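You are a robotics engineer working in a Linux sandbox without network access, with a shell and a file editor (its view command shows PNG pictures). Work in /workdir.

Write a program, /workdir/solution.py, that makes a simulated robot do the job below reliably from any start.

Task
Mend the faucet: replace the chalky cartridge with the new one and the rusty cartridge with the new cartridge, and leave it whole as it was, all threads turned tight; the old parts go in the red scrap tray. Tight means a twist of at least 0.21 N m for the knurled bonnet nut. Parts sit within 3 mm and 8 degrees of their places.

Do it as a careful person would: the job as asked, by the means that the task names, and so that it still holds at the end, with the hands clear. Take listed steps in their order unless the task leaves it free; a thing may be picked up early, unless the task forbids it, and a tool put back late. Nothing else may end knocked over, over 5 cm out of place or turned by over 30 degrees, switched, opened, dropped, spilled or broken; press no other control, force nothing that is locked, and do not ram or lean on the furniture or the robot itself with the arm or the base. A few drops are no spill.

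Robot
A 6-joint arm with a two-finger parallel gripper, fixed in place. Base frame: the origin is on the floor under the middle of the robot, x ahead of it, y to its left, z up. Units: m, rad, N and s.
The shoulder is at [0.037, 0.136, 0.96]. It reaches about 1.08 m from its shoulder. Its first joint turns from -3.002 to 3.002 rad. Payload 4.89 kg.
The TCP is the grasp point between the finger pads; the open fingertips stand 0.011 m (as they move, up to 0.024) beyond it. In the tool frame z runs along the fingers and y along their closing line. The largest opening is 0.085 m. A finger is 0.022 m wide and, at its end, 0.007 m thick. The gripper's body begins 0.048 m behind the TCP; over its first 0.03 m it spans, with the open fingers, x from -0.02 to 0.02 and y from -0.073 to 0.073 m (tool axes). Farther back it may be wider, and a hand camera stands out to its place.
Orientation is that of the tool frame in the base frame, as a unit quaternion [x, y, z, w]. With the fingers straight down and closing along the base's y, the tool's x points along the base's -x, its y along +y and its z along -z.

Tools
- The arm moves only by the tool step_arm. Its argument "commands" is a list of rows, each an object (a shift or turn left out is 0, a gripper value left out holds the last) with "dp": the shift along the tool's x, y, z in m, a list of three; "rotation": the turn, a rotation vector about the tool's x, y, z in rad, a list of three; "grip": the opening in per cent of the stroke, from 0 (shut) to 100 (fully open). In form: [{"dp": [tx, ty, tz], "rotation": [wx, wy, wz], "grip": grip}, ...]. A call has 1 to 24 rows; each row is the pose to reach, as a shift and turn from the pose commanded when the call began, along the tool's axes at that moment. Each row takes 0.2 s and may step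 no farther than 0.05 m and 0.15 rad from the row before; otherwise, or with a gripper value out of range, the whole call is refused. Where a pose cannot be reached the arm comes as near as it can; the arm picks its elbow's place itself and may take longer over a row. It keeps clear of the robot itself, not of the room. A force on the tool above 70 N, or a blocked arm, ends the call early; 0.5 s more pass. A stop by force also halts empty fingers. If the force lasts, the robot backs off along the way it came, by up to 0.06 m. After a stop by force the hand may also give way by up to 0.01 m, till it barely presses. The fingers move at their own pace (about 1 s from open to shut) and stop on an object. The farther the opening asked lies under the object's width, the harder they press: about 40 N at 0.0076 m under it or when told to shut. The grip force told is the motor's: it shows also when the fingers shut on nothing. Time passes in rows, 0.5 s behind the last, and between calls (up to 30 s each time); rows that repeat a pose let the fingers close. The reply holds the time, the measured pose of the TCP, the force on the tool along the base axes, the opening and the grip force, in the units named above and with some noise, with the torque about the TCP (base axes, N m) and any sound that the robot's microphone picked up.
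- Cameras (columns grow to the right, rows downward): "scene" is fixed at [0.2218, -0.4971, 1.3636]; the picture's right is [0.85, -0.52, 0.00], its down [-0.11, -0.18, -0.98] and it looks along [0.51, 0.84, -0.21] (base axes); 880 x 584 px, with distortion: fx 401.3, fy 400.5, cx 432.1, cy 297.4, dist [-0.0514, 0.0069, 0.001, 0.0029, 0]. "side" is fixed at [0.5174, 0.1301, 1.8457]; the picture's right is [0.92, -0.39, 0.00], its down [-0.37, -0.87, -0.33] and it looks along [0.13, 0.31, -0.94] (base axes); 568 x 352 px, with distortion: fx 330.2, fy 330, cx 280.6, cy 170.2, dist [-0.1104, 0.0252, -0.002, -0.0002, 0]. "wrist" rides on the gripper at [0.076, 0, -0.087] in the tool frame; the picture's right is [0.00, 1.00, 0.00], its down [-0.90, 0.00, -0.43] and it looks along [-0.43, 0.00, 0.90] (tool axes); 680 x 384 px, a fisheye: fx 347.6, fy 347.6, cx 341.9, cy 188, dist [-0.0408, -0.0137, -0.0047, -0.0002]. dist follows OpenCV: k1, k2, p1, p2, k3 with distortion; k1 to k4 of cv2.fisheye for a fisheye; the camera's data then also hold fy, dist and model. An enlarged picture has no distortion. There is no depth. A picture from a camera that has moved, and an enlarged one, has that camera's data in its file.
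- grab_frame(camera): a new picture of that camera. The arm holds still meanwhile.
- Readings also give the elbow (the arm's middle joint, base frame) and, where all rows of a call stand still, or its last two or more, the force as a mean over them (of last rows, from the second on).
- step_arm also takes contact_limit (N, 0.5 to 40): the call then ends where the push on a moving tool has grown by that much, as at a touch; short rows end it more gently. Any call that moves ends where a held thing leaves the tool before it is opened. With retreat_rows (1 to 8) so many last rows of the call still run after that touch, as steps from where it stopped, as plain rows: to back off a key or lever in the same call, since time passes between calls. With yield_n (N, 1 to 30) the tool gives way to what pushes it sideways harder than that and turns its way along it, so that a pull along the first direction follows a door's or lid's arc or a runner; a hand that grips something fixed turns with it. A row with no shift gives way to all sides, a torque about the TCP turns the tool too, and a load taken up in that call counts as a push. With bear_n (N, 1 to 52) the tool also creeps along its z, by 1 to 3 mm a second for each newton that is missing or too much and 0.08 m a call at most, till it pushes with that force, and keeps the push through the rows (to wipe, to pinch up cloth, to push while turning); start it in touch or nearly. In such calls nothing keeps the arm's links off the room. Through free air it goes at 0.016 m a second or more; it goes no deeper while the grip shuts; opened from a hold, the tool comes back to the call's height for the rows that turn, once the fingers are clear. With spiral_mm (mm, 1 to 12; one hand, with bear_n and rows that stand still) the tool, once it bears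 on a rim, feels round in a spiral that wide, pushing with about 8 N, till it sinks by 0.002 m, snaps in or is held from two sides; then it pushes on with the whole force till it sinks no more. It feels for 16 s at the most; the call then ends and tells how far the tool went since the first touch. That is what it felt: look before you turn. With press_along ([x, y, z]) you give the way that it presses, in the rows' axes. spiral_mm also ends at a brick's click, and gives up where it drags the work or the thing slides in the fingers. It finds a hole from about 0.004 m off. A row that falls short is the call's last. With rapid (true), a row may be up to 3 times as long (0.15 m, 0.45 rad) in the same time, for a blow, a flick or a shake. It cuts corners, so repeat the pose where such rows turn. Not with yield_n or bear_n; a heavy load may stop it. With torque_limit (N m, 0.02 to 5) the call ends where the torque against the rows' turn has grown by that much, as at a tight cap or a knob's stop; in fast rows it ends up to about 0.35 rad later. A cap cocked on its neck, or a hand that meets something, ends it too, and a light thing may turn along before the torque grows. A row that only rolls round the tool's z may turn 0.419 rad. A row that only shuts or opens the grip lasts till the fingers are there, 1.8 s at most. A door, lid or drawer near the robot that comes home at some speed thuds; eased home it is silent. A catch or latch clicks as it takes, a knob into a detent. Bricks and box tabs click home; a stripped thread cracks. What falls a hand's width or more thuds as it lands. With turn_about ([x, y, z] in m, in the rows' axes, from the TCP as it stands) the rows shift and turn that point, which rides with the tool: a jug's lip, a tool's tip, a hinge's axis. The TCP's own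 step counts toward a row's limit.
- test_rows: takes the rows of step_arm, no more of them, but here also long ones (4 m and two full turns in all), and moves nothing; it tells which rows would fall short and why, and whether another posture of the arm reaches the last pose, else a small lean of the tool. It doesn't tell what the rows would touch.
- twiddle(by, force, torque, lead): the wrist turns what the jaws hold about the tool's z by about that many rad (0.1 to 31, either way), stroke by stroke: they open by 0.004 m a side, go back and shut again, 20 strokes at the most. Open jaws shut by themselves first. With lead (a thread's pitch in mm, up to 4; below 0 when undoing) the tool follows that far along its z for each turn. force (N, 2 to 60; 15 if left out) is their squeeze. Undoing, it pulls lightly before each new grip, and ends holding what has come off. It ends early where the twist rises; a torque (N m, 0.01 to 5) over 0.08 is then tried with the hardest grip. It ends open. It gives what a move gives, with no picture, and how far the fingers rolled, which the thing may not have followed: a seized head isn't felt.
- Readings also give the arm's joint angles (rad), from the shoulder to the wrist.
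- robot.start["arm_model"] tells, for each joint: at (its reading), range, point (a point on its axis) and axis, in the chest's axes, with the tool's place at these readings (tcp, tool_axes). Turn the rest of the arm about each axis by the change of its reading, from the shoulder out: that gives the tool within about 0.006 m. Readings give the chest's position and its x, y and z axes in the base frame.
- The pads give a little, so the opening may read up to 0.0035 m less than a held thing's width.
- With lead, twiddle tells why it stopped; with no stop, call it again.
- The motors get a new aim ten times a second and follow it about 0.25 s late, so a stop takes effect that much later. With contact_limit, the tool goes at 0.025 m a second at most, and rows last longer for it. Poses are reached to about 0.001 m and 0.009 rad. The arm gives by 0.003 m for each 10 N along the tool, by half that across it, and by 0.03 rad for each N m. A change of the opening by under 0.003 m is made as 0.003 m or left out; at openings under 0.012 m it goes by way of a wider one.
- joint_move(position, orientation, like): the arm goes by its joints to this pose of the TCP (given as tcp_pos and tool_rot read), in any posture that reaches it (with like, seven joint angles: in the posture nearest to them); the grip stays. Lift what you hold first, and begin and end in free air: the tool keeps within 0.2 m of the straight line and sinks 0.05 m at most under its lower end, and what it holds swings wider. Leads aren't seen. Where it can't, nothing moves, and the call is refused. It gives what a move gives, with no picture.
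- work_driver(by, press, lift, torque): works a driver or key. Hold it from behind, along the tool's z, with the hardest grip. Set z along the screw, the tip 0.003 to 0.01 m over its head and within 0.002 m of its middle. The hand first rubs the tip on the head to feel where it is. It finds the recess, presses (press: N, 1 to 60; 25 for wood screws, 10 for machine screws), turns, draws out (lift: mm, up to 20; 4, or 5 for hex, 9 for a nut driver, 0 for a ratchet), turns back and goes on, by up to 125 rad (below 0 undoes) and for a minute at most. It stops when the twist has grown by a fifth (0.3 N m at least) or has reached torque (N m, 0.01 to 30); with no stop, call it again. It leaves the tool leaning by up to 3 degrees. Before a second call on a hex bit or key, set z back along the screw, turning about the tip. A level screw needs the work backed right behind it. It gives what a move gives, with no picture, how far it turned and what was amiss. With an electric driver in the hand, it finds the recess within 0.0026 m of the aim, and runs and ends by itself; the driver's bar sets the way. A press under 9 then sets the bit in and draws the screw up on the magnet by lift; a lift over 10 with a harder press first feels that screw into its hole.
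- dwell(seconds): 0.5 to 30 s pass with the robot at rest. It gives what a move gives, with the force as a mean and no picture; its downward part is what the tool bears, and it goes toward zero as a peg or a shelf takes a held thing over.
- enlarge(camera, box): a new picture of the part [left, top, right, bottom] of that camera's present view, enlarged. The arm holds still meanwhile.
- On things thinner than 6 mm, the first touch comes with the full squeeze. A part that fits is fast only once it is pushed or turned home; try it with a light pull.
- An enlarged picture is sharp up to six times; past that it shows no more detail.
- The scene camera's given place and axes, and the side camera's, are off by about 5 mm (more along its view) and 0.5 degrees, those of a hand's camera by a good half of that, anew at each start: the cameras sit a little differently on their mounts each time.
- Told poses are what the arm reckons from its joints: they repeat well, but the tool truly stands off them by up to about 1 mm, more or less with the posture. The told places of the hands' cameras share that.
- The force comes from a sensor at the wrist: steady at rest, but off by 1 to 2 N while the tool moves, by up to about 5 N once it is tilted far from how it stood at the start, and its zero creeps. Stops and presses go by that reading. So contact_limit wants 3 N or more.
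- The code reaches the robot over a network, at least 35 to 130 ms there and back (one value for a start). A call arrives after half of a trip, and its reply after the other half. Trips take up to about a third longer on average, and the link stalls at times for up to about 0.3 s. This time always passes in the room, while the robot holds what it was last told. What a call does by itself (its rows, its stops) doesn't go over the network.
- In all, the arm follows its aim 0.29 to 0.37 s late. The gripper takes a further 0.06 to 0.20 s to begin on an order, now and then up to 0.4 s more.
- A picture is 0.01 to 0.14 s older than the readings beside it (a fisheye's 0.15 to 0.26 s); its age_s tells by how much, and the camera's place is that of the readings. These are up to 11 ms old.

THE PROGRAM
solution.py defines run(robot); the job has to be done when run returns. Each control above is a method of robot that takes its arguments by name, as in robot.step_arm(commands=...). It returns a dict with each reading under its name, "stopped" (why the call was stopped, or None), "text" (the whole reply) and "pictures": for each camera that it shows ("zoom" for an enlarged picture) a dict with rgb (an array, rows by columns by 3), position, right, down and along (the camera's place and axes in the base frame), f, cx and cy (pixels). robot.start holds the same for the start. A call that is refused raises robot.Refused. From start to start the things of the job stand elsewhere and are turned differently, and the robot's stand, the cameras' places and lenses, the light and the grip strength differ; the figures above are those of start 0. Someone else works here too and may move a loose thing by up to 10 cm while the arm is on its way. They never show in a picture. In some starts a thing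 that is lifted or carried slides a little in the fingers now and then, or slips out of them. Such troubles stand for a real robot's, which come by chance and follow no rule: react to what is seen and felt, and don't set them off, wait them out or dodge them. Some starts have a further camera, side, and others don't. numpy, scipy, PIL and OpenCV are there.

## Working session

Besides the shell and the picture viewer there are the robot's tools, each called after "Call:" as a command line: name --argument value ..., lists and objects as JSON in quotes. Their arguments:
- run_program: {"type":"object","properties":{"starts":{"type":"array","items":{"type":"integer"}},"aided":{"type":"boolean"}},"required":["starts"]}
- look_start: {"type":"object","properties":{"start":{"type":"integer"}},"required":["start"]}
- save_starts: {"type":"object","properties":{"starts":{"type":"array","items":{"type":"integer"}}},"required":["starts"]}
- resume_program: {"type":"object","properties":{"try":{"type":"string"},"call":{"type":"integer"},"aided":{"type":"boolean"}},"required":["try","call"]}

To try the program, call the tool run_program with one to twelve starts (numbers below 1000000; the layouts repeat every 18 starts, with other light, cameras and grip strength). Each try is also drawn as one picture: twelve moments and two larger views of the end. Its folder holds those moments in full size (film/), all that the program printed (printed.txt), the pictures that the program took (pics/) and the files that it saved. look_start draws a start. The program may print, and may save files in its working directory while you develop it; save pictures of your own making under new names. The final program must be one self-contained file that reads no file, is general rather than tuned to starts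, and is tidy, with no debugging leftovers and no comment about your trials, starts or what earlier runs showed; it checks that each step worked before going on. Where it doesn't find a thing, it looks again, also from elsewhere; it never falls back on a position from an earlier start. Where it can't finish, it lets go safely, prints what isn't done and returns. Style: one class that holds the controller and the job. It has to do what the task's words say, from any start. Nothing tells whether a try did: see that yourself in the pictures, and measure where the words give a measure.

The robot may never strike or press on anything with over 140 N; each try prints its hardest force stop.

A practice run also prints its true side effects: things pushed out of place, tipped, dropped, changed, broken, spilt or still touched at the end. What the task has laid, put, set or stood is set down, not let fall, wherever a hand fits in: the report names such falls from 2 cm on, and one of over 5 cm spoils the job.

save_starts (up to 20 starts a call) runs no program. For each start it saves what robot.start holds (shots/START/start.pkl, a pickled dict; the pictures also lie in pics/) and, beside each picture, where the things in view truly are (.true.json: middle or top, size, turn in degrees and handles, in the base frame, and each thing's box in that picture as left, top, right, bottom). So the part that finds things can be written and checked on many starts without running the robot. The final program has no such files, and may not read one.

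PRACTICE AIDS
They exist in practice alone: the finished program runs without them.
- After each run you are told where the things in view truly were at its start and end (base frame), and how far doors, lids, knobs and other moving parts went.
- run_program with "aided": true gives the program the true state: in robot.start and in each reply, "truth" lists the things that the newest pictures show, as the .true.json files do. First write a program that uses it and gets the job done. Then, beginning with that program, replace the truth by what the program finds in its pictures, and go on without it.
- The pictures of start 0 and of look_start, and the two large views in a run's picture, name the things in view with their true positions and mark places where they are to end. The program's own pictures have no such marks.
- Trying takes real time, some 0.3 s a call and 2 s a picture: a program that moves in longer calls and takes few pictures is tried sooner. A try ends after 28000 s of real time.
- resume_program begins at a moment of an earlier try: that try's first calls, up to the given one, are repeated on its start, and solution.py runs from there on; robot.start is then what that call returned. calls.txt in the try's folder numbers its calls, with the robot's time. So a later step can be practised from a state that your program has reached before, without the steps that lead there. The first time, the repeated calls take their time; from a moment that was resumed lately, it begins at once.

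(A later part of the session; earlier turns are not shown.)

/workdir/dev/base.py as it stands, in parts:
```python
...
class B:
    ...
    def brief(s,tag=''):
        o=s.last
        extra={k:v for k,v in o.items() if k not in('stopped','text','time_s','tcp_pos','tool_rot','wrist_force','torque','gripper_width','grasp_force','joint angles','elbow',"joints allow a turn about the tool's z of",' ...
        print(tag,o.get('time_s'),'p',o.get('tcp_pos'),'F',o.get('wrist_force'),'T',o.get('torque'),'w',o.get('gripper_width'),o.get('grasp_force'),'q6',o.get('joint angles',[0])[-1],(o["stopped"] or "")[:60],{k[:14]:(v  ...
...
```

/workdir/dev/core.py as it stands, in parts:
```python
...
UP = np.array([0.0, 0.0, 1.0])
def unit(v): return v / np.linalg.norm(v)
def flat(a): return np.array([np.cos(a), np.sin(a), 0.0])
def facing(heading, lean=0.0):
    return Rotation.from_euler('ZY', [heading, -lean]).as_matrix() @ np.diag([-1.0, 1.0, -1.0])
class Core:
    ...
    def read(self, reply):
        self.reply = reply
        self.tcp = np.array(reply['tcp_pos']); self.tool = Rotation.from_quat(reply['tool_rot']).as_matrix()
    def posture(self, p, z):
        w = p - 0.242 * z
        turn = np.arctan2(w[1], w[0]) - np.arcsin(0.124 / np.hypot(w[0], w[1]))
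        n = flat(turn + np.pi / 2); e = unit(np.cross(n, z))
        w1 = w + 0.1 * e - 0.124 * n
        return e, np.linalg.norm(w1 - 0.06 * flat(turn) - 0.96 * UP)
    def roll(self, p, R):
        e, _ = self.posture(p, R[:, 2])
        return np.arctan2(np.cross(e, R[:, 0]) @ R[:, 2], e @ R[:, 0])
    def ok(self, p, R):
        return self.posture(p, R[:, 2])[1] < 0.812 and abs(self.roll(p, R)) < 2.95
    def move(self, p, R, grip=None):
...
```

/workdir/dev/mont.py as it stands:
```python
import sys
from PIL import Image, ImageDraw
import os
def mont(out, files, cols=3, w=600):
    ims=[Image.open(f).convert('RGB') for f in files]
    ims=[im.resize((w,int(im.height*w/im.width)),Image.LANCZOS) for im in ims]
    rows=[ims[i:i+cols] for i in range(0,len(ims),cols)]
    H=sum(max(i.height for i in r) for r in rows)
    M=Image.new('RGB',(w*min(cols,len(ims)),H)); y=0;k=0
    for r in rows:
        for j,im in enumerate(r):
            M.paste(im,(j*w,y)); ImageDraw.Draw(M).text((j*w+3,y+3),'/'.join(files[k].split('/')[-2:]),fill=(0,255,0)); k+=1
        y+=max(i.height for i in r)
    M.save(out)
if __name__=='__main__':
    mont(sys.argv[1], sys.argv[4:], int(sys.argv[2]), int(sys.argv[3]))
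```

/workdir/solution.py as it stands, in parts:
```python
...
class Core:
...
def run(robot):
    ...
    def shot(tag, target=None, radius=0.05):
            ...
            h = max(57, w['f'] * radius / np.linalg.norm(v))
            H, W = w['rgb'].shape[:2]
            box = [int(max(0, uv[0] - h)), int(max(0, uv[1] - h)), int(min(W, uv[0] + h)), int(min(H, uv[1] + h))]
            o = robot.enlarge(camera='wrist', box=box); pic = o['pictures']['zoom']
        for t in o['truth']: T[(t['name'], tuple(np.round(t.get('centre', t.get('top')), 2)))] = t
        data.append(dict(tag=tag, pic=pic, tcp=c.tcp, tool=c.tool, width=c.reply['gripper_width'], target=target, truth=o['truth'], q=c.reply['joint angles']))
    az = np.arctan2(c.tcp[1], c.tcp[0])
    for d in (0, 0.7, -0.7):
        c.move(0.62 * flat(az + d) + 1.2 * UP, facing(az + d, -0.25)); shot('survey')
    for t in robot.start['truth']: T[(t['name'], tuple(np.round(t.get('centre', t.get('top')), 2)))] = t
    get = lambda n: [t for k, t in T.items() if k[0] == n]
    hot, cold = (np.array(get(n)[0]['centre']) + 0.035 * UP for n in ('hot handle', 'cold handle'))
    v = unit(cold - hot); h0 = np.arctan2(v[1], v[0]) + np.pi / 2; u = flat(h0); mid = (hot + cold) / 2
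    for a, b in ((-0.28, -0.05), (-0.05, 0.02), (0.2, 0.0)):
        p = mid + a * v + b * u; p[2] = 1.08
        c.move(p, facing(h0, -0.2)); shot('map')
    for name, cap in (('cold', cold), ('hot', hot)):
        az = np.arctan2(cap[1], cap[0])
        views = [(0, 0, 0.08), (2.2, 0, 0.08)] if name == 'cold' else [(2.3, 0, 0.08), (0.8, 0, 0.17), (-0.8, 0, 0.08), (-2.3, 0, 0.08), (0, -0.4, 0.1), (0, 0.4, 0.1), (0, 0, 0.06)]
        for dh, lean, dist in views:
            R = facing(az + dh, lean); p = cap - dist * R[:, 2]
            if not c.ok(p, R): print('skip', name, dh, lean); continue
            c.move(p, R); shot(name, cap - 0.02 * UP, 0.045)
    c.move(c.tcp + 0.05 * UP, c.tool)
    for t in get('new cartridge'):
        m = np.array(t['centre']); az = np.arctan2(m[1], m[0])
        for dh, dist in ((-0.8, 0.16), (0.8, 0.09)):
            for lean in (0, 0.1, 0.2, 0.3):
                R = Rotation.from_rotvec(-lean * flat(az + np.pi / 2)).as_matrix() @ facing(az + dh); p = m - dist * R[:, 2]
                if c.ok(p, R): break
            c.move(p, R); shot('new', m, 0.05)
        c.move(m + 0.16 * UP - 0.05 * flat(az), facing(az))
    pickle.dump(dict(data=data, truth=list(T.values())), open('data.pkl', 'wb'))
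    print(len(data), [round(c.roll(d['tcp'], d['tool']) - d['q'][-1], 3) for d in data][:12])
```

View /workdir/pics/m.png

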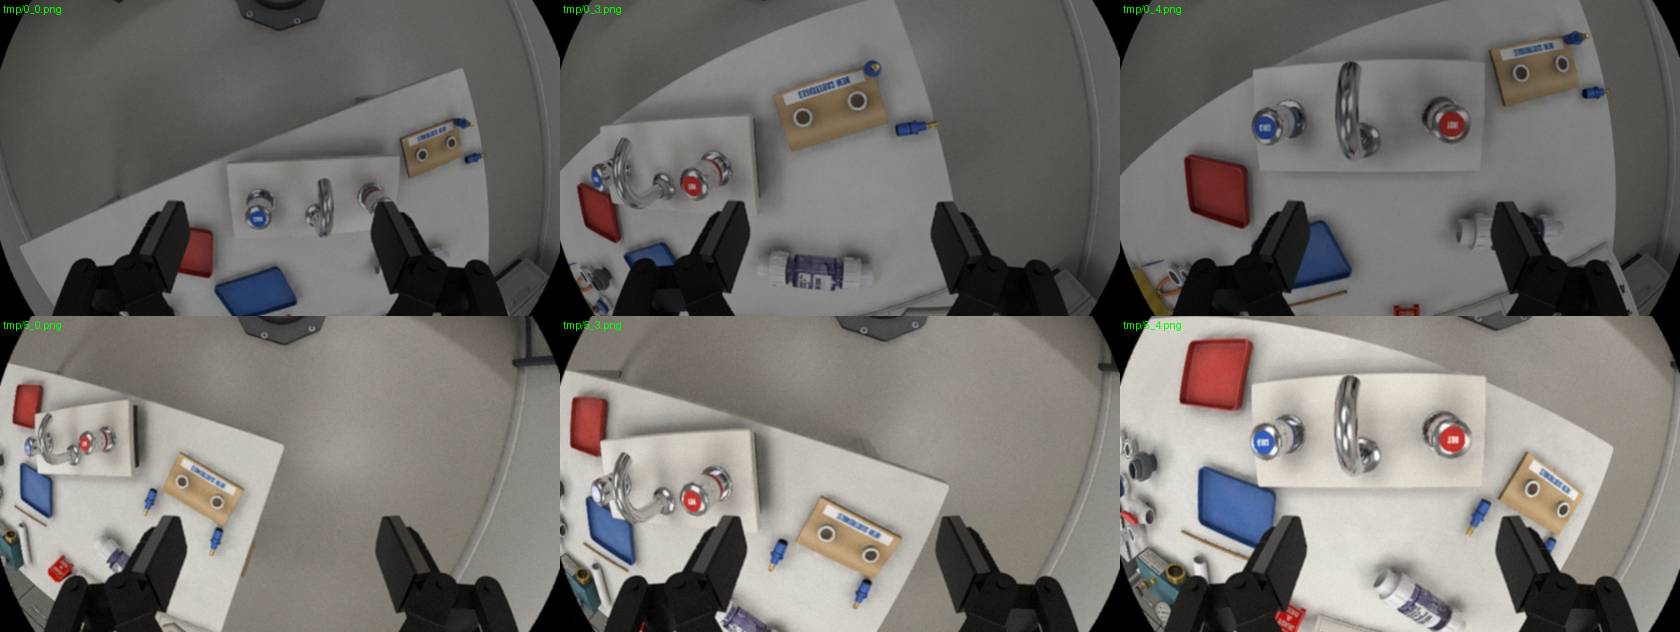

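```bash
cd /workdir
python3 - <<'EOF'
import re
for f in ('dev/core.py','solution.py'):
    s=open(f).read()
    s=s.replace("w = p - 0.242 * z\n","w = p - 0.242 * z - [0.06, 0, 0.96]\n").replace("0.124","0.134").replace("np.linalg.norm(w1 - 0.06 * flat(turn) - 0.96 * UP)","np.linalg.norm(w1)").replace("(0, 0.1, 0.2, 0.3)","(0, 0.1, 0.2, 0.3, 0.4)").replace("m + 0.16 * UP - 0.05 * flat(az)","m + 0.2 * UP - 0.12 * flat(az)").replace("0.62 * flat(az + d)","0.6 * flat(az + d)")
    s=s.replace("print(len(data), [round(c.roll(d['tcp'], d['tool']) - d['q'][-1], 3) for d in data][:12])","print(len(data), max(abs(c.roll(d['tcp'], d['tool']) - d['q'][-1]) for d in data))")
    s=s.replace("        c.move(p, facing(h0, -0.2)); shot('map')","        while not c.ok(p, facing(h0, -0.2)): p[:2] *= 0.98\n        c.move(p, facing(h0, -0.2)); shot('map')")
    open(f,'w').write(s)
EOF
cp solution.py dev/collect.py
```

```text
(no output)
```

Call:
run_program --starts '[1,2,3,6,7,9,10,12,14,17]' --aided true

```text
start 1: the program ran to its end; ended at 79 s after 42 calls; force stops 0; side effects: none; picture: runs/013_start1/film.png
truly, at the start (base frame, m): demonstration faucet middle [0.645, 0.348, 0.849], turned -47.0 degrees; new cartridge middle [0.394, 0.665, 0.772], turned 48.0 degrees; new cartridge middle [0.449, 0.571, 0.804], turned -147.0 degrees; hot handle middle [0.575, 0.422, 0.86], turned -47.0 degrees; cold handle middle [0.715, 0.274, 0.86], turned -47.0 degrees; scrap top [0.865, 0.172, 0.764], turned -52.0 degrees; plywood cartridge holder middle [0.492, 0.585, 0.772], turned -41.0 degrees
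truly, at the end (base frame, m): demonstration faucet middle [0.645, 0.348, 0.849], turned -47.0 degrees; new cartridge middle [0.394, 0.665, 0.772], turned 48.0 degrees; new cartridge middle [0.449, 0.571, 0.804], turned -147.0 degrees; hot handle middle [0.575, 0.422, 0.86], turned -47.0 degrees; cold handle middle [0.715, 0.274, 0.86], turned -47.0 degrees; scrap top [0.865, 0.172, 0.764], turned -52.0 degrees; plywood cartridge holder middle [0.492, 0.585, 0.772], turned -41.0 degrees; outlet union nut middle [0.746, 0.596, 0.791], turned 21.0 degrees; clear check valve middle [0.724, 0.653, 0.791], turned 21.0 degrees; outlet tailpiece middle [0.752, 0.579, 0.791], turned -159.0 degrees
truly, parts that move: desk sign back leaf turns from -20 (shut) to 0 (open) degrees: 0 at the start, 0 to 0 on the way, 0 at the end; kit box lid flap turns from 90 (shut) to 0 (open) degrees: -0 at the start, -0 to -0 on the way, -0 at the end
19 0.0017464320889270801

start 2: the program ran to its end; ended at 72 s after 40 calls; force stops 0; side effects: none; picture: runs/013_start2/film.png
truly, at the start (base frame, m): demonstration faucet middle [0.334, 0.672, 0.849], turned -42.0 degrees; new cartridge middle [0.055, 0.888, 0.772], turned -21.0 degrees; new cartridge middle [0.153, 0.913, 0.804], turned 80.0 degrees; hot handle middle [0.258, 0.741, 0.86], turned -42.0 degrees; cold handle middle [0.409, 0.604, 0.86], turned -42.0 degrees; scrap top [0.529, 0.464, 0.764], turned -48.0 degrees
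truly, at the end (base frame, m): demonstration faucet middle [0.334, 0.672, 0.849], turned -42.0 degrees; new cartridge middle [0.055, 0.888, 0.772], turned -21.0 degrees; new cartridge middle [0.153, 0.913, 0.804], turned 80.0 degrees; hot handle middle [0.258, 0.741, 0.86], turned -42.0 degrees; cold handle middle [0.409, 0.604, 0.86], turned -42.0 degrees; scrap top [0.529, 0.464, 0.764], turned -48.0 degrees; plywood cartridge holder middle [0.175, 0.916, 0.772], turned -42.0 degrees; outlet union nut middle [0.428, 0.914, 0.791], turned 21.0 degrees; outlet tailpiece middle [0.434, 0.897, 0.791], turned -159.0 degrees; clear check valve middle [0.406, 0.971, 0.791], turned 21.0 degrees; inlet union nut middle [0.384, 1.028, 0.791], turned -159.0 degrees; inlet tailpiece middle [0.377, 1.045, 0.791], turned 21.0 degrees
truly, parts that move: desk sign back leaf turns from -20 (shut) to 0 (open) degrees: 0 at the start, 0 to 0 on the way, 0 at the end; kit box left lid wing turns from 90 (shut) to 0 (open) degrees: 0 at the start, 0 to 0 on the way, 0 at the end; kit box left back ear turns from 90 (shut) to 0 (open) degrees: -0 at the start, -0 to -0 on the way, -0 at the end; kit box left side turns from 90 (shut) to 0 (open) degrees: -0 at the start, -0 to -0 on the way, -0 at the end
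skip hot 0 -0.4
18 0.001424118519789741

start 3: the program ran to its end; ended at 82 s after 43 calls; force stops 0; side effects: none; picture: runs/013_start3/film.png
truly, at the start (base frame, m): demonstration faucet middle [0.274, 0.626, 0.849], turned -45.0 degrees; new cartridge middle [0.114, 0.771, 0.804], turned -63.0 degrees; new cartridge middle [0.035, 0.78, 0.804], turned -169.0 degrees; hot handle middle [0.202, 0.698, 0.86], turned -45.0 degrees; cold handle middle [0.347, 0.555, 0.86], turned -45.0 degrees; scrap top [0.495, 0.398, 0.764], turned -50.0 degrees; red scrap tray middle [0.495, 0.398, 0.772], turned -50.0 degrees; grey tailpiece middle [0.742, 0.403, 0.82], turned 135.0 degrees; grey union nut middle [0.742, 0.403, 0.801], turned -45.0 degrees; grey pipe union middle [0.742, 0.403, 0.782], turned -45.0 degrees; blue parts tray middle [0.559, 0.594, 0.77], turned -43.0 degrees
truly, at the end (base frame, m): demonstration faucet middle [0.274, 0.626, 0.849], turned -45.0 degrees; new cartridge middle [0.114, 0.771, 0.804], turned -63.0 degrees; new cartridge middle [0.035, 0.78, 0.804], turned -169.0 degrees; hot handle middle [0.202, 0.698, 0.86], turned -45.0 degrees; cold handle middle [0.347, 0.555, 0.86], turned -45.0 degrees; scrap top [0.495, 0.398, 0.764], turned -50.0 degrees; plywood cartridge holder middle [0.067, 0.807, 0.772], turned -60.0 degrees; outlet tailpiece middle [0.364, 0.826, 0.791], turned -159.0 degrees; outlet union nut middle [0.357, 0.843, 0.791], turned 21.0 degrees; clear check valve middle [0.335, 0.9, 0.791], turned 21.0 degrees
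truly, parts that move: desk sign back leaf turns from -20 (shut) to 0 (open) degrees: 0 at the start, 0 to 0 on the way, 0 at the end
19 0.0014738849066554677

start 6: the program ran to its end; ended at 77 s after 41 calls; force stops 0; side effects: none; picture: runs/013_start6/film.png
truly, at the start (base frame, m): demonstration faucet middle [0.349, 0.678, 0.849], turned -43.0 degrees; new cartridge middle [0.206, 0.949, 0.772], turned -33.0 degrees; new cartridge middle [0.176, 0.809, 0.804], turned -114.0 degrees; hot handle middle [0.274, 0.747, 0.86], turned -43.0 degrees; cold handle middle [0.424, 0.609, 0.86], turned -43.0 degrees; scrap top [0.547, 0.438, 0.764], turned -57.0 degrees; red scrap tray middle [0.547, 0.438, 0.772], turned -57.0 degrees; grey tailpiece middle [0.813, 0.474, 0.82], turned 135.0 degrees
truly, at the end (base frame, m): demonstration faucet middle [0.349, 0.678, 0.849], turned -43.0 degrees; new cartridge middle [0.206, 0.949, 0.772], turned -33.0 degrees; new cartridge middle [0.176, 0.809, 0.804], turned -114.0 degrees; hot handle middle [0.274, 0.747, 0.86], turned -43.0 degrees; cold handle middle [0.424, 0.609, 0.86], turned -43.0 degrees; scrap top [0.547, 0.438, 0.764], turned -57.0 degrees; plywood cartridge holder middle [0.155, 0.867, 0.772], turned -49.0 degrees; outlet tailpiece middle [0.434, 0.897, 0.791], turned -159.0 degrees; outlet union nut middle [0.428, 0.914, 0.791], turned 21.0 degrees; clear check valve middle [0.406, 0.971, 0.791], turned 21.0 degrees
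truly, parts that move: desk sign back leaf turns from -20 (shut) to 0 (open) degrees: 0 at the start, 0 to 0 on the way, 0 at the end; kit box left back ear turns from 90 (shut) to 0 (open) degrees: -0 at the start, -0 to -0 on the way, -0 at the end; kit box left lid wing turns from 90 (shut) to 0 (open) degrees: 0 at the start, 0 to 0 on the way, 0 at the end; kit box left side turns from 90 (shut) to 0 (open) degrees: -0 at the start, -0 to -0 on the way, -0 at the end; kit box left front ear turns from 90 (shut) to 0 (open) degrees: -0 at the start, -0 to -0 on the way, -0 at the end
skip hot 0 -0.4
18 0.0019768322965398877

start 7: the program ran to its end; ended at 76 s after 42 calls; force stops 0; side effects: none; picture: runs/013_start7/film.png
truly, at the start (base frame, m): demonstration faucet middle [0.335, 0.614, 0.849], turned -46.0 degrees; new cartridge middle [0.106, 0.93, 0.772], turned 13.0 degrees; new cartridge middle [0.101, 0.756, 0.772], turned 134.0 degrees; hot handle middle [0.265, 0.688, 0.86], turned -46.0 degrees; cold handle middle [0.405, 0.54, 0.86], turned -46.0 degrees; scrap top [0.538, 0.377, 0.764], turned -29.0 degrees; plywood cartridge holder middle [0.173, 0.82, 0.772], turned -52.0 degrees
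truly, at the end (base frame, m): demonstration faucet middle [0.335, 0.614, 0.849], turned -46.0 degrees; new cartridge middle [0.106, 0.93, 0.772], turned 13.0 degrees; new cartridge middle [0.101, 0.756, 0.772], turned 134.0 degrees; hot handle middle [0.265, 0.688, 0.86], turned -46.0 degrees; cold handle middle [0.405, 0.54, 0.86], turned -46.0 degrees; scrap top [0.538, 0.377, 0.764], turned -29.0 degrees; plywood cartridge holder middle [0.173, 0.82, 0.772], turned -52.0 degrees; outlet tailpiece middle [0.434, 0.826, 0.791], turned -159.0 degrees; outlet union nut middle [0.428, 0.843, 0.791], turned 21.0 degrees; clear check valve middle [0.406, 0.9, 0.791], turned 21.0 degrees
truly, parts that move: desk sign back leaf turns from -20 (shut) to 0 (open) degrees: 0 at the start, 0 to 0 on the way, 0 at the end; kit box left side turns from 90 (shut) to 0 (open) degrees: -0 at the start, -0 to -0 on the way, -0 at the end
19 0.0019564711069379043

start 9: the program ran to its end; ended at 78 s after 41 calls; force stops 0; side effects: none; picture: runs/013_start9/film.png
truly, at the start (base frame, m): demonstration faucet middle [0.339, 0.659, 0.849], turned -54.0 degrees; new cartridge middle [0.2, 0.877, 0.804], turned -27.0 degrees; new cartridge middle [0.065, 0.939, 0.772], turned -109.0 degrees; hot handle middle [0.278, 0.741, 0.86], turned -54.0 degrees; cold handle middle [0.4, 0.577, 0.86], turned -54.0 degrees; scrap top [0.541, 0.464, 0.764], turned -70.0 degrees; red scrap tray middle [0.541, 0.464, 0.772], turned -70.0 degrees; grey tailpiece middle [0.813, 0.474, 0.82], turned 135.0 degrees; grey union nut middle [0.813, 0.474, 0.801], turned -45.0 degrees
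truly, at the end (base frame, m): demonstration faucet middle [0.339, 0.659, 0.849], turned -54.0 degrees; new cartridge middle [0.2, 0.877, 0.804], turned -27.0 degrees; new cartridge middle [0.065, 0.939, 0.772], turned -109.0 degrees; hot handle middle [0.278, 0.741, 0.86], turned -54.0 degrees; cold handle middle [0.4, 0.577, 0.86], turned -54.0 degrees; scrap top [0.541, 0.464, 0.764], turned -70.0 degrees; plywood cartridge holder middle [0.182, 0.876, 0.772], turned -42.0 degrees; clear check valve middle [0.406, 0.971, 0.791], turned 21.0 degrees; outlet union nut middle [0.428, 0.914, 0.791], turned 21.0 degrees; outlet tailpiece middle [0.434, 0.897, 0.791], turned -159.0 degrees; inlet union nut middle [0.384, 1.028, 0.791], turned -159.0 degrees; inlet tailpiece middle [0.377, 1.045, 0.791], turned 21.0 degrees
truly, parts that move: kit box lid flap turns from 90 (shut) to 0 (open) degrees: -0 at the start, -0 to -0 on the way, -0 at the end
skip hot 0 -0.4
18 0.001968213603924851

start 10: the program ran to its end; ended at 79 s after 43 calls; force stops 0; side effects: none; picture: runs/013_start10/film.png
truly, at the start (base frame, m): demonstration faucet middle [0.423, 0.596, 0.849], turned -41.0 degrees; new cartridge middle [0.187, 0.919, 0.772], turned 42.0 degrees; new cartridge middle [0.205, 0.777, 0.792], turned -35.0 degrees; hot handle middle [0.347, 0.663, 0.86], turned -41.0 degrees; cold handle middle [0.5, 0.529, 0.86], turned -41.0 degrees; scrap top [0.663, 0.396, 0.764], turned -17.0 degrees
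truly, at the end (base frame, m): demonstration faucet middle [0.423, 0.596, 0.849], turned -41.0 degrees; new cartridge middle [0.187, 0.919, 0.772], turned 42.0 degrees; new cartridge middle [0.205, 0.777, 0.792], turned -35.0 degrees; hot handle middle [0.347, 0.663, 0.86], turned -41.0 degrees; cold handle middle [0.5, 0.529, 0.86], turned -41.0 degrees; scrap top [0.663, 0.396, 0.764], turned -17.0 degrees; plywood cartridge holder middle [0.245, 0.814, 0.772], turned -48.0 degrees; outlet tailpiece middle [0.505, 0.826, 0.791], turned -159.0 degrees; outlet union nut middle [0.499, 0.843, 0.791], turned 21.0 degrees; clear check valve middle [0.477, 0.9, 0.791], turned 21.0 degrees
truly, parts that move: desk sign back leaf turns from -20 (shut) to 0 (open) degrees: 0 at the start, 0 to 0 on the way, 0 at the end
19 0.0018481617924143157

start 12: the program ran to its end; ended at 79 s after 42 calls; force stops 0; side effects: none; picture: runs/013_start12/film.png
truly, at the start (base frame, m): demonstration faucet middle [0.404, 0.553, 0.849], turned -49.0 degrees; new cartridge middle [0.284, 0.818, 0.804], turned -83.0 degrees; new cartridge middle [0.231, 0.761, 0.804], turned -9.0 degrees; hot handle middle [0.337, 0.63, 0.86], turned -49.0 degrees; cold handle middle [0.471, 0.476, 0.86], turned -49.0 degrees; scrap top [0.634, 0.317, 0.764], turned -50.0 degrees; plywood cartridge holder middle [0.264, 0.786, 0.772], turned -34.0 degrees
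truly, at the end (base frame, m): demonstration faucet middle [0.404, 0.553, 0.849], turned -49.0 degrees; new cartridge middle [0.284, 0.818, 0.804], turned -83.0 degrees; new cartridge middle [0.231, 0.761, 0.804], turned -9.0 degrees; hot handle middle [0.337, 0.63, 0.86], turned -49.0 degrees; cold handle middle [0.471, 0.476, 0.86], turned -49.0 degrees; scrap top [0.634, 0.317, 0.764], turned -50.0 degrees; plywood cartridge holder middle [0.264, 0.786, 0.772], turned -34.0 degrees; outlet tailpiece middle [0.541, 0.79, 0.791], turned -159.0 degrees; outlet union nut middle [0.534, 0.808, 0.791], turned 21.0 degrees; clear check valve middle [0.512, 0.865, 0.791], turned 21.0 degrees
19 0.002439236275814771

start 14: the program ran to its end; ended at 74 s after 42 calls; force stops 0; side effects: none; picture: runs/013_start14/film.png
truly, at the start (base frame, m): demonstration faucet middle [0.74, -0.202, 0.849], turned -93.0 degrees; new cartridge middle [0.679, 0.09, 0.804], turned -156.0 degrees; new cartridge middle [0.741, 0.06, 0.804], turned 125.0 degrees; hot handle middle [0.746, -0.101, 0.86], turned -93.0 degrees; cold handle middle [0.735, -0.304, 0.86], turned -93.0 degrees; scrap top [0.731, -0.493, 0.764], turned -85.0 degrees; plywood cartridge holder middle [0.698, 0.065, 0.772], turned -114.0 degrees
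truly, at the end (base frame, m): demonstration faucet middle [0.74, -0.202, 0.849], turned -93.0 degrees; new cartridge middle [0.679, 0.09, 0.804], turned -156.0 degrees; new cartridge middle [0.741, 0.06, 0.804], turned 125.0 degrees; hot handle middle [0.746, -0.101, 0.86], turned -93.0 degrees; cold handle middle [0.735, -0.304, 0.86], turned -93.0 degrees; scrap top [0.731, -0.493, 0.764], turned -85.0 degrees; plywood cartridge holder middle [0.698, 0.065, 0.772], turned -114.0 degrees; outlet union nut middle [0.949, -0.107, 0.791], turned -24.0 degrees; outlet tailpiece middle [0.941, -0.123, 0.791], turned 156.0 degrees; clear check valve middle [0.974, -0.051, 0.791], turned -24.0 degrees; inlet union nut middle [0.998, 0.005, 0.791], turned 156.0 degrees; inlet tailpiece middle [1.006, 0.022, 0.791], turned -24.0 degrees
truly, parts that move: desk sign back leaf turns from -20 (shut) to 0 (open) degrees: 0 at the start, 0 to 0 on the way, 0 at the end; kit box left lid wing turns from 90 (shut) to 0 (open) degrees: 0 at the start, 0 to 0 on the way, 0 at the end; kit box lid turns from 90 (shut) to 0 (open) degrees: -0 at the start, -0 to -0 on the way, -0 at the end
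19 0.0021670967206398606

start 17: the program ran to its end; ended at 76 s after 40 calls; force stops 0; side effects: none; picture: runs/013_start17/film.png
truly, at the start (base frame, m): demonstration faucet middle [0.438, 0.61, 0.849], turned -45.0 degrees; new cartridge middle [0.285, 0.861, 0.772], turned 93.0 degrees; new cartridge middle [0.19, 0.79, 0.804], turned 62.0 degrees; hot handle middle [0.367, 0.682, 0.86], turned -45.0 degrees; cold handle middle [0.51, 0.537, 0.86], turned -45.0 degrees; scrap top [0.639, 0.403, 0.764], turned -39.0 degrees; plywood cartridge holder middle [0.199, 0.805, 0.772], turned -65.0 degrees
truly, at the end (base frame, m): demonstration faucet middle [0.438, 0.61, 0.849], turned -45.0 degrees; new cartridge middle [0.285, 0.861, 0.772], turned 93.0 degrees; new cartridge middle [0.19, 0.79, 0.804], turned 62.0 degrees; hot handle middle [0.367, 0.682, 0.86], turned -45.0 degrees; cold handle middle [0.51, 0.537, 0.86], turned -45.0 degrees; scrap top [0.639, 0.403, 0.764], turned -39.0 degrees; plywood cartridge holder middle [0.199, 0.805, 0.772], turned -65.0 degrees; outlet tailpiece middle [0.505, 0.826, 0.791], turned -159.0 degrees; outlet union nut middle [0.499, 0.843, 0.791], turned 21.0 degrees; clear check valve middle [0.477, 0.9, 0.791], turned 21.0 degrees
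truly, parts that move: desk sign back leaf turns from -20 (shut) to 0 (open) degrees: 0 at the start, 0 to 0 on the way, 0 at the end; kit box left back ear turns from 90 (shut) to 0 (open) degrees: -0 at the start, -0 to -0 on the way, -0 at the end; kit box left side turns from 90 (shut) to 0 (open) degrees: -0 at the start, -0 to -0 on the way, -0 at the end; kit box left front ear turns from 90 (shut) to 0 (open) degrees: -0 at the start, -0 to -0 on the way, -0 at the end
skip hot 0 -0.4
18 0.0017382448450392052
```

```bash
cd /workdir; cat > dev/vis.py <<'EOF'
import numpy as np, cv2, pickle, glob
from types import SimpleNamespace as Record
from scipy.spatial.transform import Rotation
from scipy import ndimage
from core import unit, flat, facing, UP
np.set_printoptions(precision=4, suppress=True, linewidth=200)

def spin(v): return Rotation.from_rotvec(v).as_matrix()

class Vis:
    def __init__(self):
        self.mount = np.zeros(6); self.cast = np.ones(3)
    def make_view(self, pic, tcp, tool, width):
        axes = np.column_stack([pic['right'], pic['down'], pic['along']])
        axes = Rotation.from_matrix(axes).as_matrix()
        return Record(rgb=pic['rgb'], told=(np.array(pic['position']), axes), focal=np.array([pic['f'], pic.get('fy', pic['f'])]),
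                      centre=np.array([pic['cx'], pic['cy']]), bend=np.array(pic['dist']) if pic.get('model') == 'fisheye' else None,
                      tcp=tcp, tool=tool, width=width, tones={})
    def camera(self, view):
        place, axes = view.told
        return place + axes @ self.mount[:3], axes @ spin(self.mount[3:])
    def project(self, view, points):
        place, axes = self.camera(view)
        local = (points - place) @ axes
        if view.bend is None:
            return local[..., :2] / np.maximum(local[..., 2:], 1e-6) * view.focal + view.centre
        off = np.linalg.norm(local[..., :2], axis=-1, keepdims=True) + 1e-12
        angle = np.arctan2(off, local[..., 2:])
        bent = np.where(angle < 1.1, angle * np.polyval([*view.bend[::-1], 1], angle ** 2), 10.0)
        return local[..., :2] / off * bent * view.focal + view.centre
    def rays(self, view, pixels):
        plane = (pixels - view.centre) / view.focal
        if view.bend is not None:
            bent = np.linalg.norm(plane, axis=-1, keepdims=True) + 1e-12
            angle = bent
            for _ in range(6):
                angle = np.minimum(bent / np.polyval([*view.bend[::-1], 1], angle ** 2), 1.3)
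            plane = plane / bent * np.tan(angle)
        return np.concatenate([plane, np.ones_like(plane[..., :1])], axis=-1) @ self.camera(view)[1].T
    def tone(self, view, colour):
        if colour not in view.tones:
            rgb = cv2.GaussianBlur((view.rgb / self.cast).astype(np.float32), (0, 0), 0.8 if view.bend is not None else 1.5)
            r, g, b = np.moveaxis(rgb, 2, 0)
            grey = (r + g + b) / 3
            white = np.percentile(grey, 85)
            if colour == 'red': t = np.minimum(r - g, r - b) - 0.5 * np.abs(g - b)
            elif colour == 'blue': t = np.minimum(b - r, 2 * (b - g))
            elif colour == 'brass': t = np.minimum(r - b, 2 * (g - b))
            view.tones[colour] = t / (grey + 0.25 * white)
        return view.tones[colour]
    @staticmethod
    def sample(image, pixels):
        return ndimage.map_coordinates(image, [pixels[..., 1], pixels[..., 0]], order=1, cval=np.nan)
    @staticmethod
    def trace(shape, foot, axis, eye, rays):
        """-1 miss, else the colour flag of the first drum met"""
        low, high, radius, painted = np.array(shape).T
        start = eye - foot; h = start @ axis; dh = (rays @ axis)[:, None] + 1e-12
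        start = start - h * axis; across = rays - dh * axis
        a = (across ** 2).sum(1)[:, None] + 1e-18; b = (across @ start)[:, None]
        gap = b * b - a * (start @ start - radius ** 2)
        root = np.sqrt(np.maximum(gap, 0))
        t0, t1 = (low - h) / dh, (high - h) / dh
        enter = np.maximum((-b - root) / a, np.minimum(t0, t1)); leave = np.minimum((-b + root) / a, np.maximum(t0, t1))
        enter[(gap < 0) | (enter > leave)] = np.inf
        return np.where(np.isfinite(enter.min(1)), painted[enter.argmin(1)], -1)
    def behind_fingers(self, view, points):
        eye = (self.camera(view)[0] - view.tcp) @ view.tool
        local = (points - view.tcp) @ view.tool
        hidden = np.zeros(len(points), bool)
        for side in (1, -1):
            box = np.array([[-0.0125, side * (view.width / 2 - 0.0007), -0.08], [0.0125, side * (view.width / 2 + 0.03), 0.0255]])
            t = (box[:, None] - eye) / (local - eye + 1e-12)
            hidden |= t.min(0).max(1) < np.minimum(t.max(0).min(1), 1.0)
        return hidden
    def outline(self, view, shape, foot, axis):
        eye = self.camera(view)[0]
        toward = eye - foot - (eye - foot) @ axis * axis
        near = unit(toward + 1e-9); side = np.cross(axis, near)
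        points, tangents = [], []
        for low, high, radius, _ in shape:
            a = np.linspace(0, 2 * np.pi, int(radius * 6000), endpoint=False)[:, None]
            for h in {low, high} if high - low > 3e-4 else {high}:
                points.append(foot + h * axis + radius * (np.cos(a) * near + np.sin(a) * side))
                tangents.append(np.cos(a) * side - np.sin(a) * near)
            c = min(radius / np.linalg.norm(toward), 1.0)
            h = np.arange(low + 0.0007, high, 0.001)[:, None]
            for s in (1, -1):
                points.append(foot + h * axis + radius * (c * near + s * np.sqrt(1 - c * c) * side))
                tangents.append(axis + 0 * h)
        points, tangents = np.vstack(points), np.vstack(tangents)
        pixels = self.project(view, points)
        normals = (self.project(view, points + 1e-4 * tangents) - pixels)[:, ::-1] * [1, -1]
        normals /= np.linalg.norm(normals, axis=1, keepdims=True) + 1e-12
        left, right = (self.trace(shape, foot, axis, eye, self.rays(view, pixels + s * normals)) for s in (0.4, -0.4))
        keep = ((left == 1) != (right == 1)) & (np.maximum(left, right) < 2) & ~self.behind_fingers(view, points)
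        normals[left == 1] *= -1
        return points[keep], pixels[keep], normals[keep]
    def edges(self, view, kind, foot, axis, reach):
        points, pixels, normals = self.outline(view, kind.shape, foot, axis)
        slope = np.column_stack([((self.project(view, points + d) - pixels) * normals).sum(1) for d in 1e-5 * np.eye(3)]) / 1e-5
        scale = np.linalg.norm(slope, axis=1, keepdims=True)
        steps = np.linspace(-reach, reach, 41)
        tone = self.tone(view, kind.colour)
        gap = np.maximum(1.0, reach / 12 * scale)
        inner, outer = (self.sample(tone, pixels[:, None] + (steps * scale + s * gap)[..., None] * normals[:, None]) for s in (-1, 1))
        seen = np.isfinite(inner + outer).all(1)
        drop = (inner - outer)[seen]
        best = np.clip((drop * (1 - 0.6 * (steps / reach) ** 2)).argmax(1), 1, 39)
        a, b, c = (drop[np.arange(len(drop)), best + k] for k in (-1, 0, 1))
        offset = steps[best] + np.clip((a - c) / np.minimum(2 * (a - 2 * b + c), -1e-9), -1, 1) * reach / 20
        return points[seen], (slope / scale)[seen], offset, np.clip(b / 0.08 - 0.15, 0, 1)
    def fit(self, kind, views, foot, axis, shift=np.eye(3), tilt=np.zeros((0, 3)), calibrate=False, reaches=(0.005, 0.004, 0.003, 0.002, 0.0012, 0.0008)):
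        for reach in reaches:
            middle = foot + axis * kind.height / 2
            rows, offsets, weights = [], [], []
            for view in views:
                points, slope, offset, weight = self.edges(view, kind, foot, axis, reach)
                row = [slope @ shift.T, np.cross(points - middle, slope) @ tilt.T * 25]
                if calibrate:
                    eye, axes = self.camera(view)
                    row += [-slope @ axes, -np.cross(points - eye, slope) @ axes * 2]
                rows.append(np.hstack(row)); offsets.append(offset); weights.append(weight)
            self.dbg = [(o, w) for o, w in zip(offsets, weights)]
            rows, offsets, weights = np.vstack(rows), np.concatenate(offsets), np.concatenate(weights)
            if len(rows) < 20: return foot, axis, 0.0
            step = np.zeros(rows.shape[1])
            for spread in reach * np.array([1.0, 0.5, 0.3, 0.2]):
                w = weights / (1 + ((offsets - rows @ step) / spread) ** 2) ** 2
                step = np.linalg.solve((rows.T * w) @ rows + 0.02 * np.eye(len(step)), (rows.T * w) @ offsets)
            n, m = len(shift), len(tilt)
            axis = spin(step[n:n + m] @ tilt * 25) @ axis
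            foot = middle + step[:n] @ shift - axis * kind.height / 2
            if calibrate: self.mount = self.mount + step[-6:] * [1, 1, 1, 2, 2, 2]
        return foot, axis, np.mean(weights * (np.abs(offsets - rows @ step) < 0.0004))
    def draw(self, view, kind, foot, axis):
        im = view.rgb.copy()
        for p in self.outline(view, kind.shape, foot, axis)[1]:
            if np.all(np.abs(p) < 2000): cv2.circle(im, tuple(int(round(x * 8)) for x in p), 10, (0, 255, 0), -1, cv2.LINE_AA, 3)
        return im

def handle(colour, rc=0.013, b0=0.024, b1=0.032, rb=0.0215):
    return Record(colour=colour, height=0.071, shape=[(0, b0, rb, 0), (b0, b1, rb, 1), (b1, 0.066, rb, 0), (0.066, 0.070, 0.018, 0), (0.070, 0.071, rc, 1)])
def cartridge(h0=0.0025, o0=0.0195, o1=0.022, f0=0.0285, f1=0.032, n1=0.046, rb=0.0095, rf=0.0116, rn=0.007, rs=0.0042):
    return Record(colour='blue', height=0.064, shape=[(0, h0, rb - 0.0008, 0), (h0, o0, rb, 1), (o0, o1, rb + 0.0002, 0), (o1, f0, rb, 1), (f0, f1, rf, 1), (f1, n1, rn, 1), (n1, 0.064, rs, 0)])
def load(f):
    D = pickle.load(open(f, 'rb')); V = Vis()
    for d in D['data']: d['view'] = V.make_view(d['pic'], d['tcp'], d['tool'], d['width'])
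    rgb = np.vstack([d['pic']['rgb'][20:230, 120:560].reshape(-1, 3) for d in D['data'] if d['tag'] == 'map']).astype(float)
    rgb = rgb[(rgb.max(1) < 245) & (rgb.min(1) > 50)]
    V.cast = np.median(rgb / rgb.mean(1, keepdims=True), axis=0)
    D['get'] = lambda n: [t for t in D['truth'] if t['name'] == n]
    D['views'] = lambda n: [d['view'] for d in D['data'] if d['tag'] == n]
    return V, D
FILES = sorted(glob.glob('/workdir/runs/01[23]_start*/data.pkl'))
EOF
cat > dev/t1.py <<'EOF'
from vis import *
from PIL import Image
V,D=load(FILES[3]); print(FILES[3], V.cast)
foot=np.array(D['get']('hot handle')[0]['centre']); foot[2]=0.8243
K=handle('red')
f,a,q=V.fit(K,D['views']('hot'),foot,UP,calibrate=True); print(f-foot,q,V.mount)
ims=[V.draw(v,K,f,a) for v in D['views']('hot')[-3:]]
t=D['get']('new cartridge')
C=cartridge()
for i in (0,1):
    ax=UP if t[i]['tilt']<10 else unit(flat(np.radians(t[i]['yaw']+90))+0.087*-UP)
    best=None
    for s in (1,-1):
        ax2=ax*[s,s,1]
        r=V.fit(C,D['views']('new')[2*i:2*i+2],np.array(t[i]['centre'])-0.032*ax2,ax2,tilt=np.eye(3)); print(s,t[i]['centre'],r[0]+0.032*r[1],r[1],r[2])
        if best is None or r[2]>best[2]: best=r
    ims+=[V.draw(v,C,*best[:2]) for v in D['views']('new')[2*i+(i):2*i+2]]
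fs=[]
for i,im in enumerate(ims): Image.fromarray(im).save(f'/tmp/{i}.png'); fs.append(f'/tmp/{i}.png')
from mont import mont
mont('/workdir/pics/m.png',fs,3,500)
EOF
cd dev; time python3 t1.py
```

```text
/workdir/runs/013_start10/data.pkl [1.     1.0144 0.9855]
[-0.0005  0.0005 -0.    ] 0.82745516 [-0.0025  0.0005  0.0008  0.0048  0.0048  0.0018]
1 [0.187, 0.919, 0.772] [0.1876 0.92   0.771 ] [-0.6168  0.7871  0.0065] 0.55461955
-1 [0.187, 0.919, 0.772] [0.1862 0.9231 0.7582] [ 0.6422 -0.7603  0.0975] 0.20817794
1 [0.205, 0.777, 0.792] [0.2046 0.7774 0.7938] [-0.0019 -0.0152  0.9999] 0.5715309
-1 [0.205, 0.777, 0.792] [0.2046 0.7774 0.7938] [-0.0019 -0.0152  0.9999] 0.5715309
real	0m3.924s
user	0m3.899s
sys	0m0.117s
```

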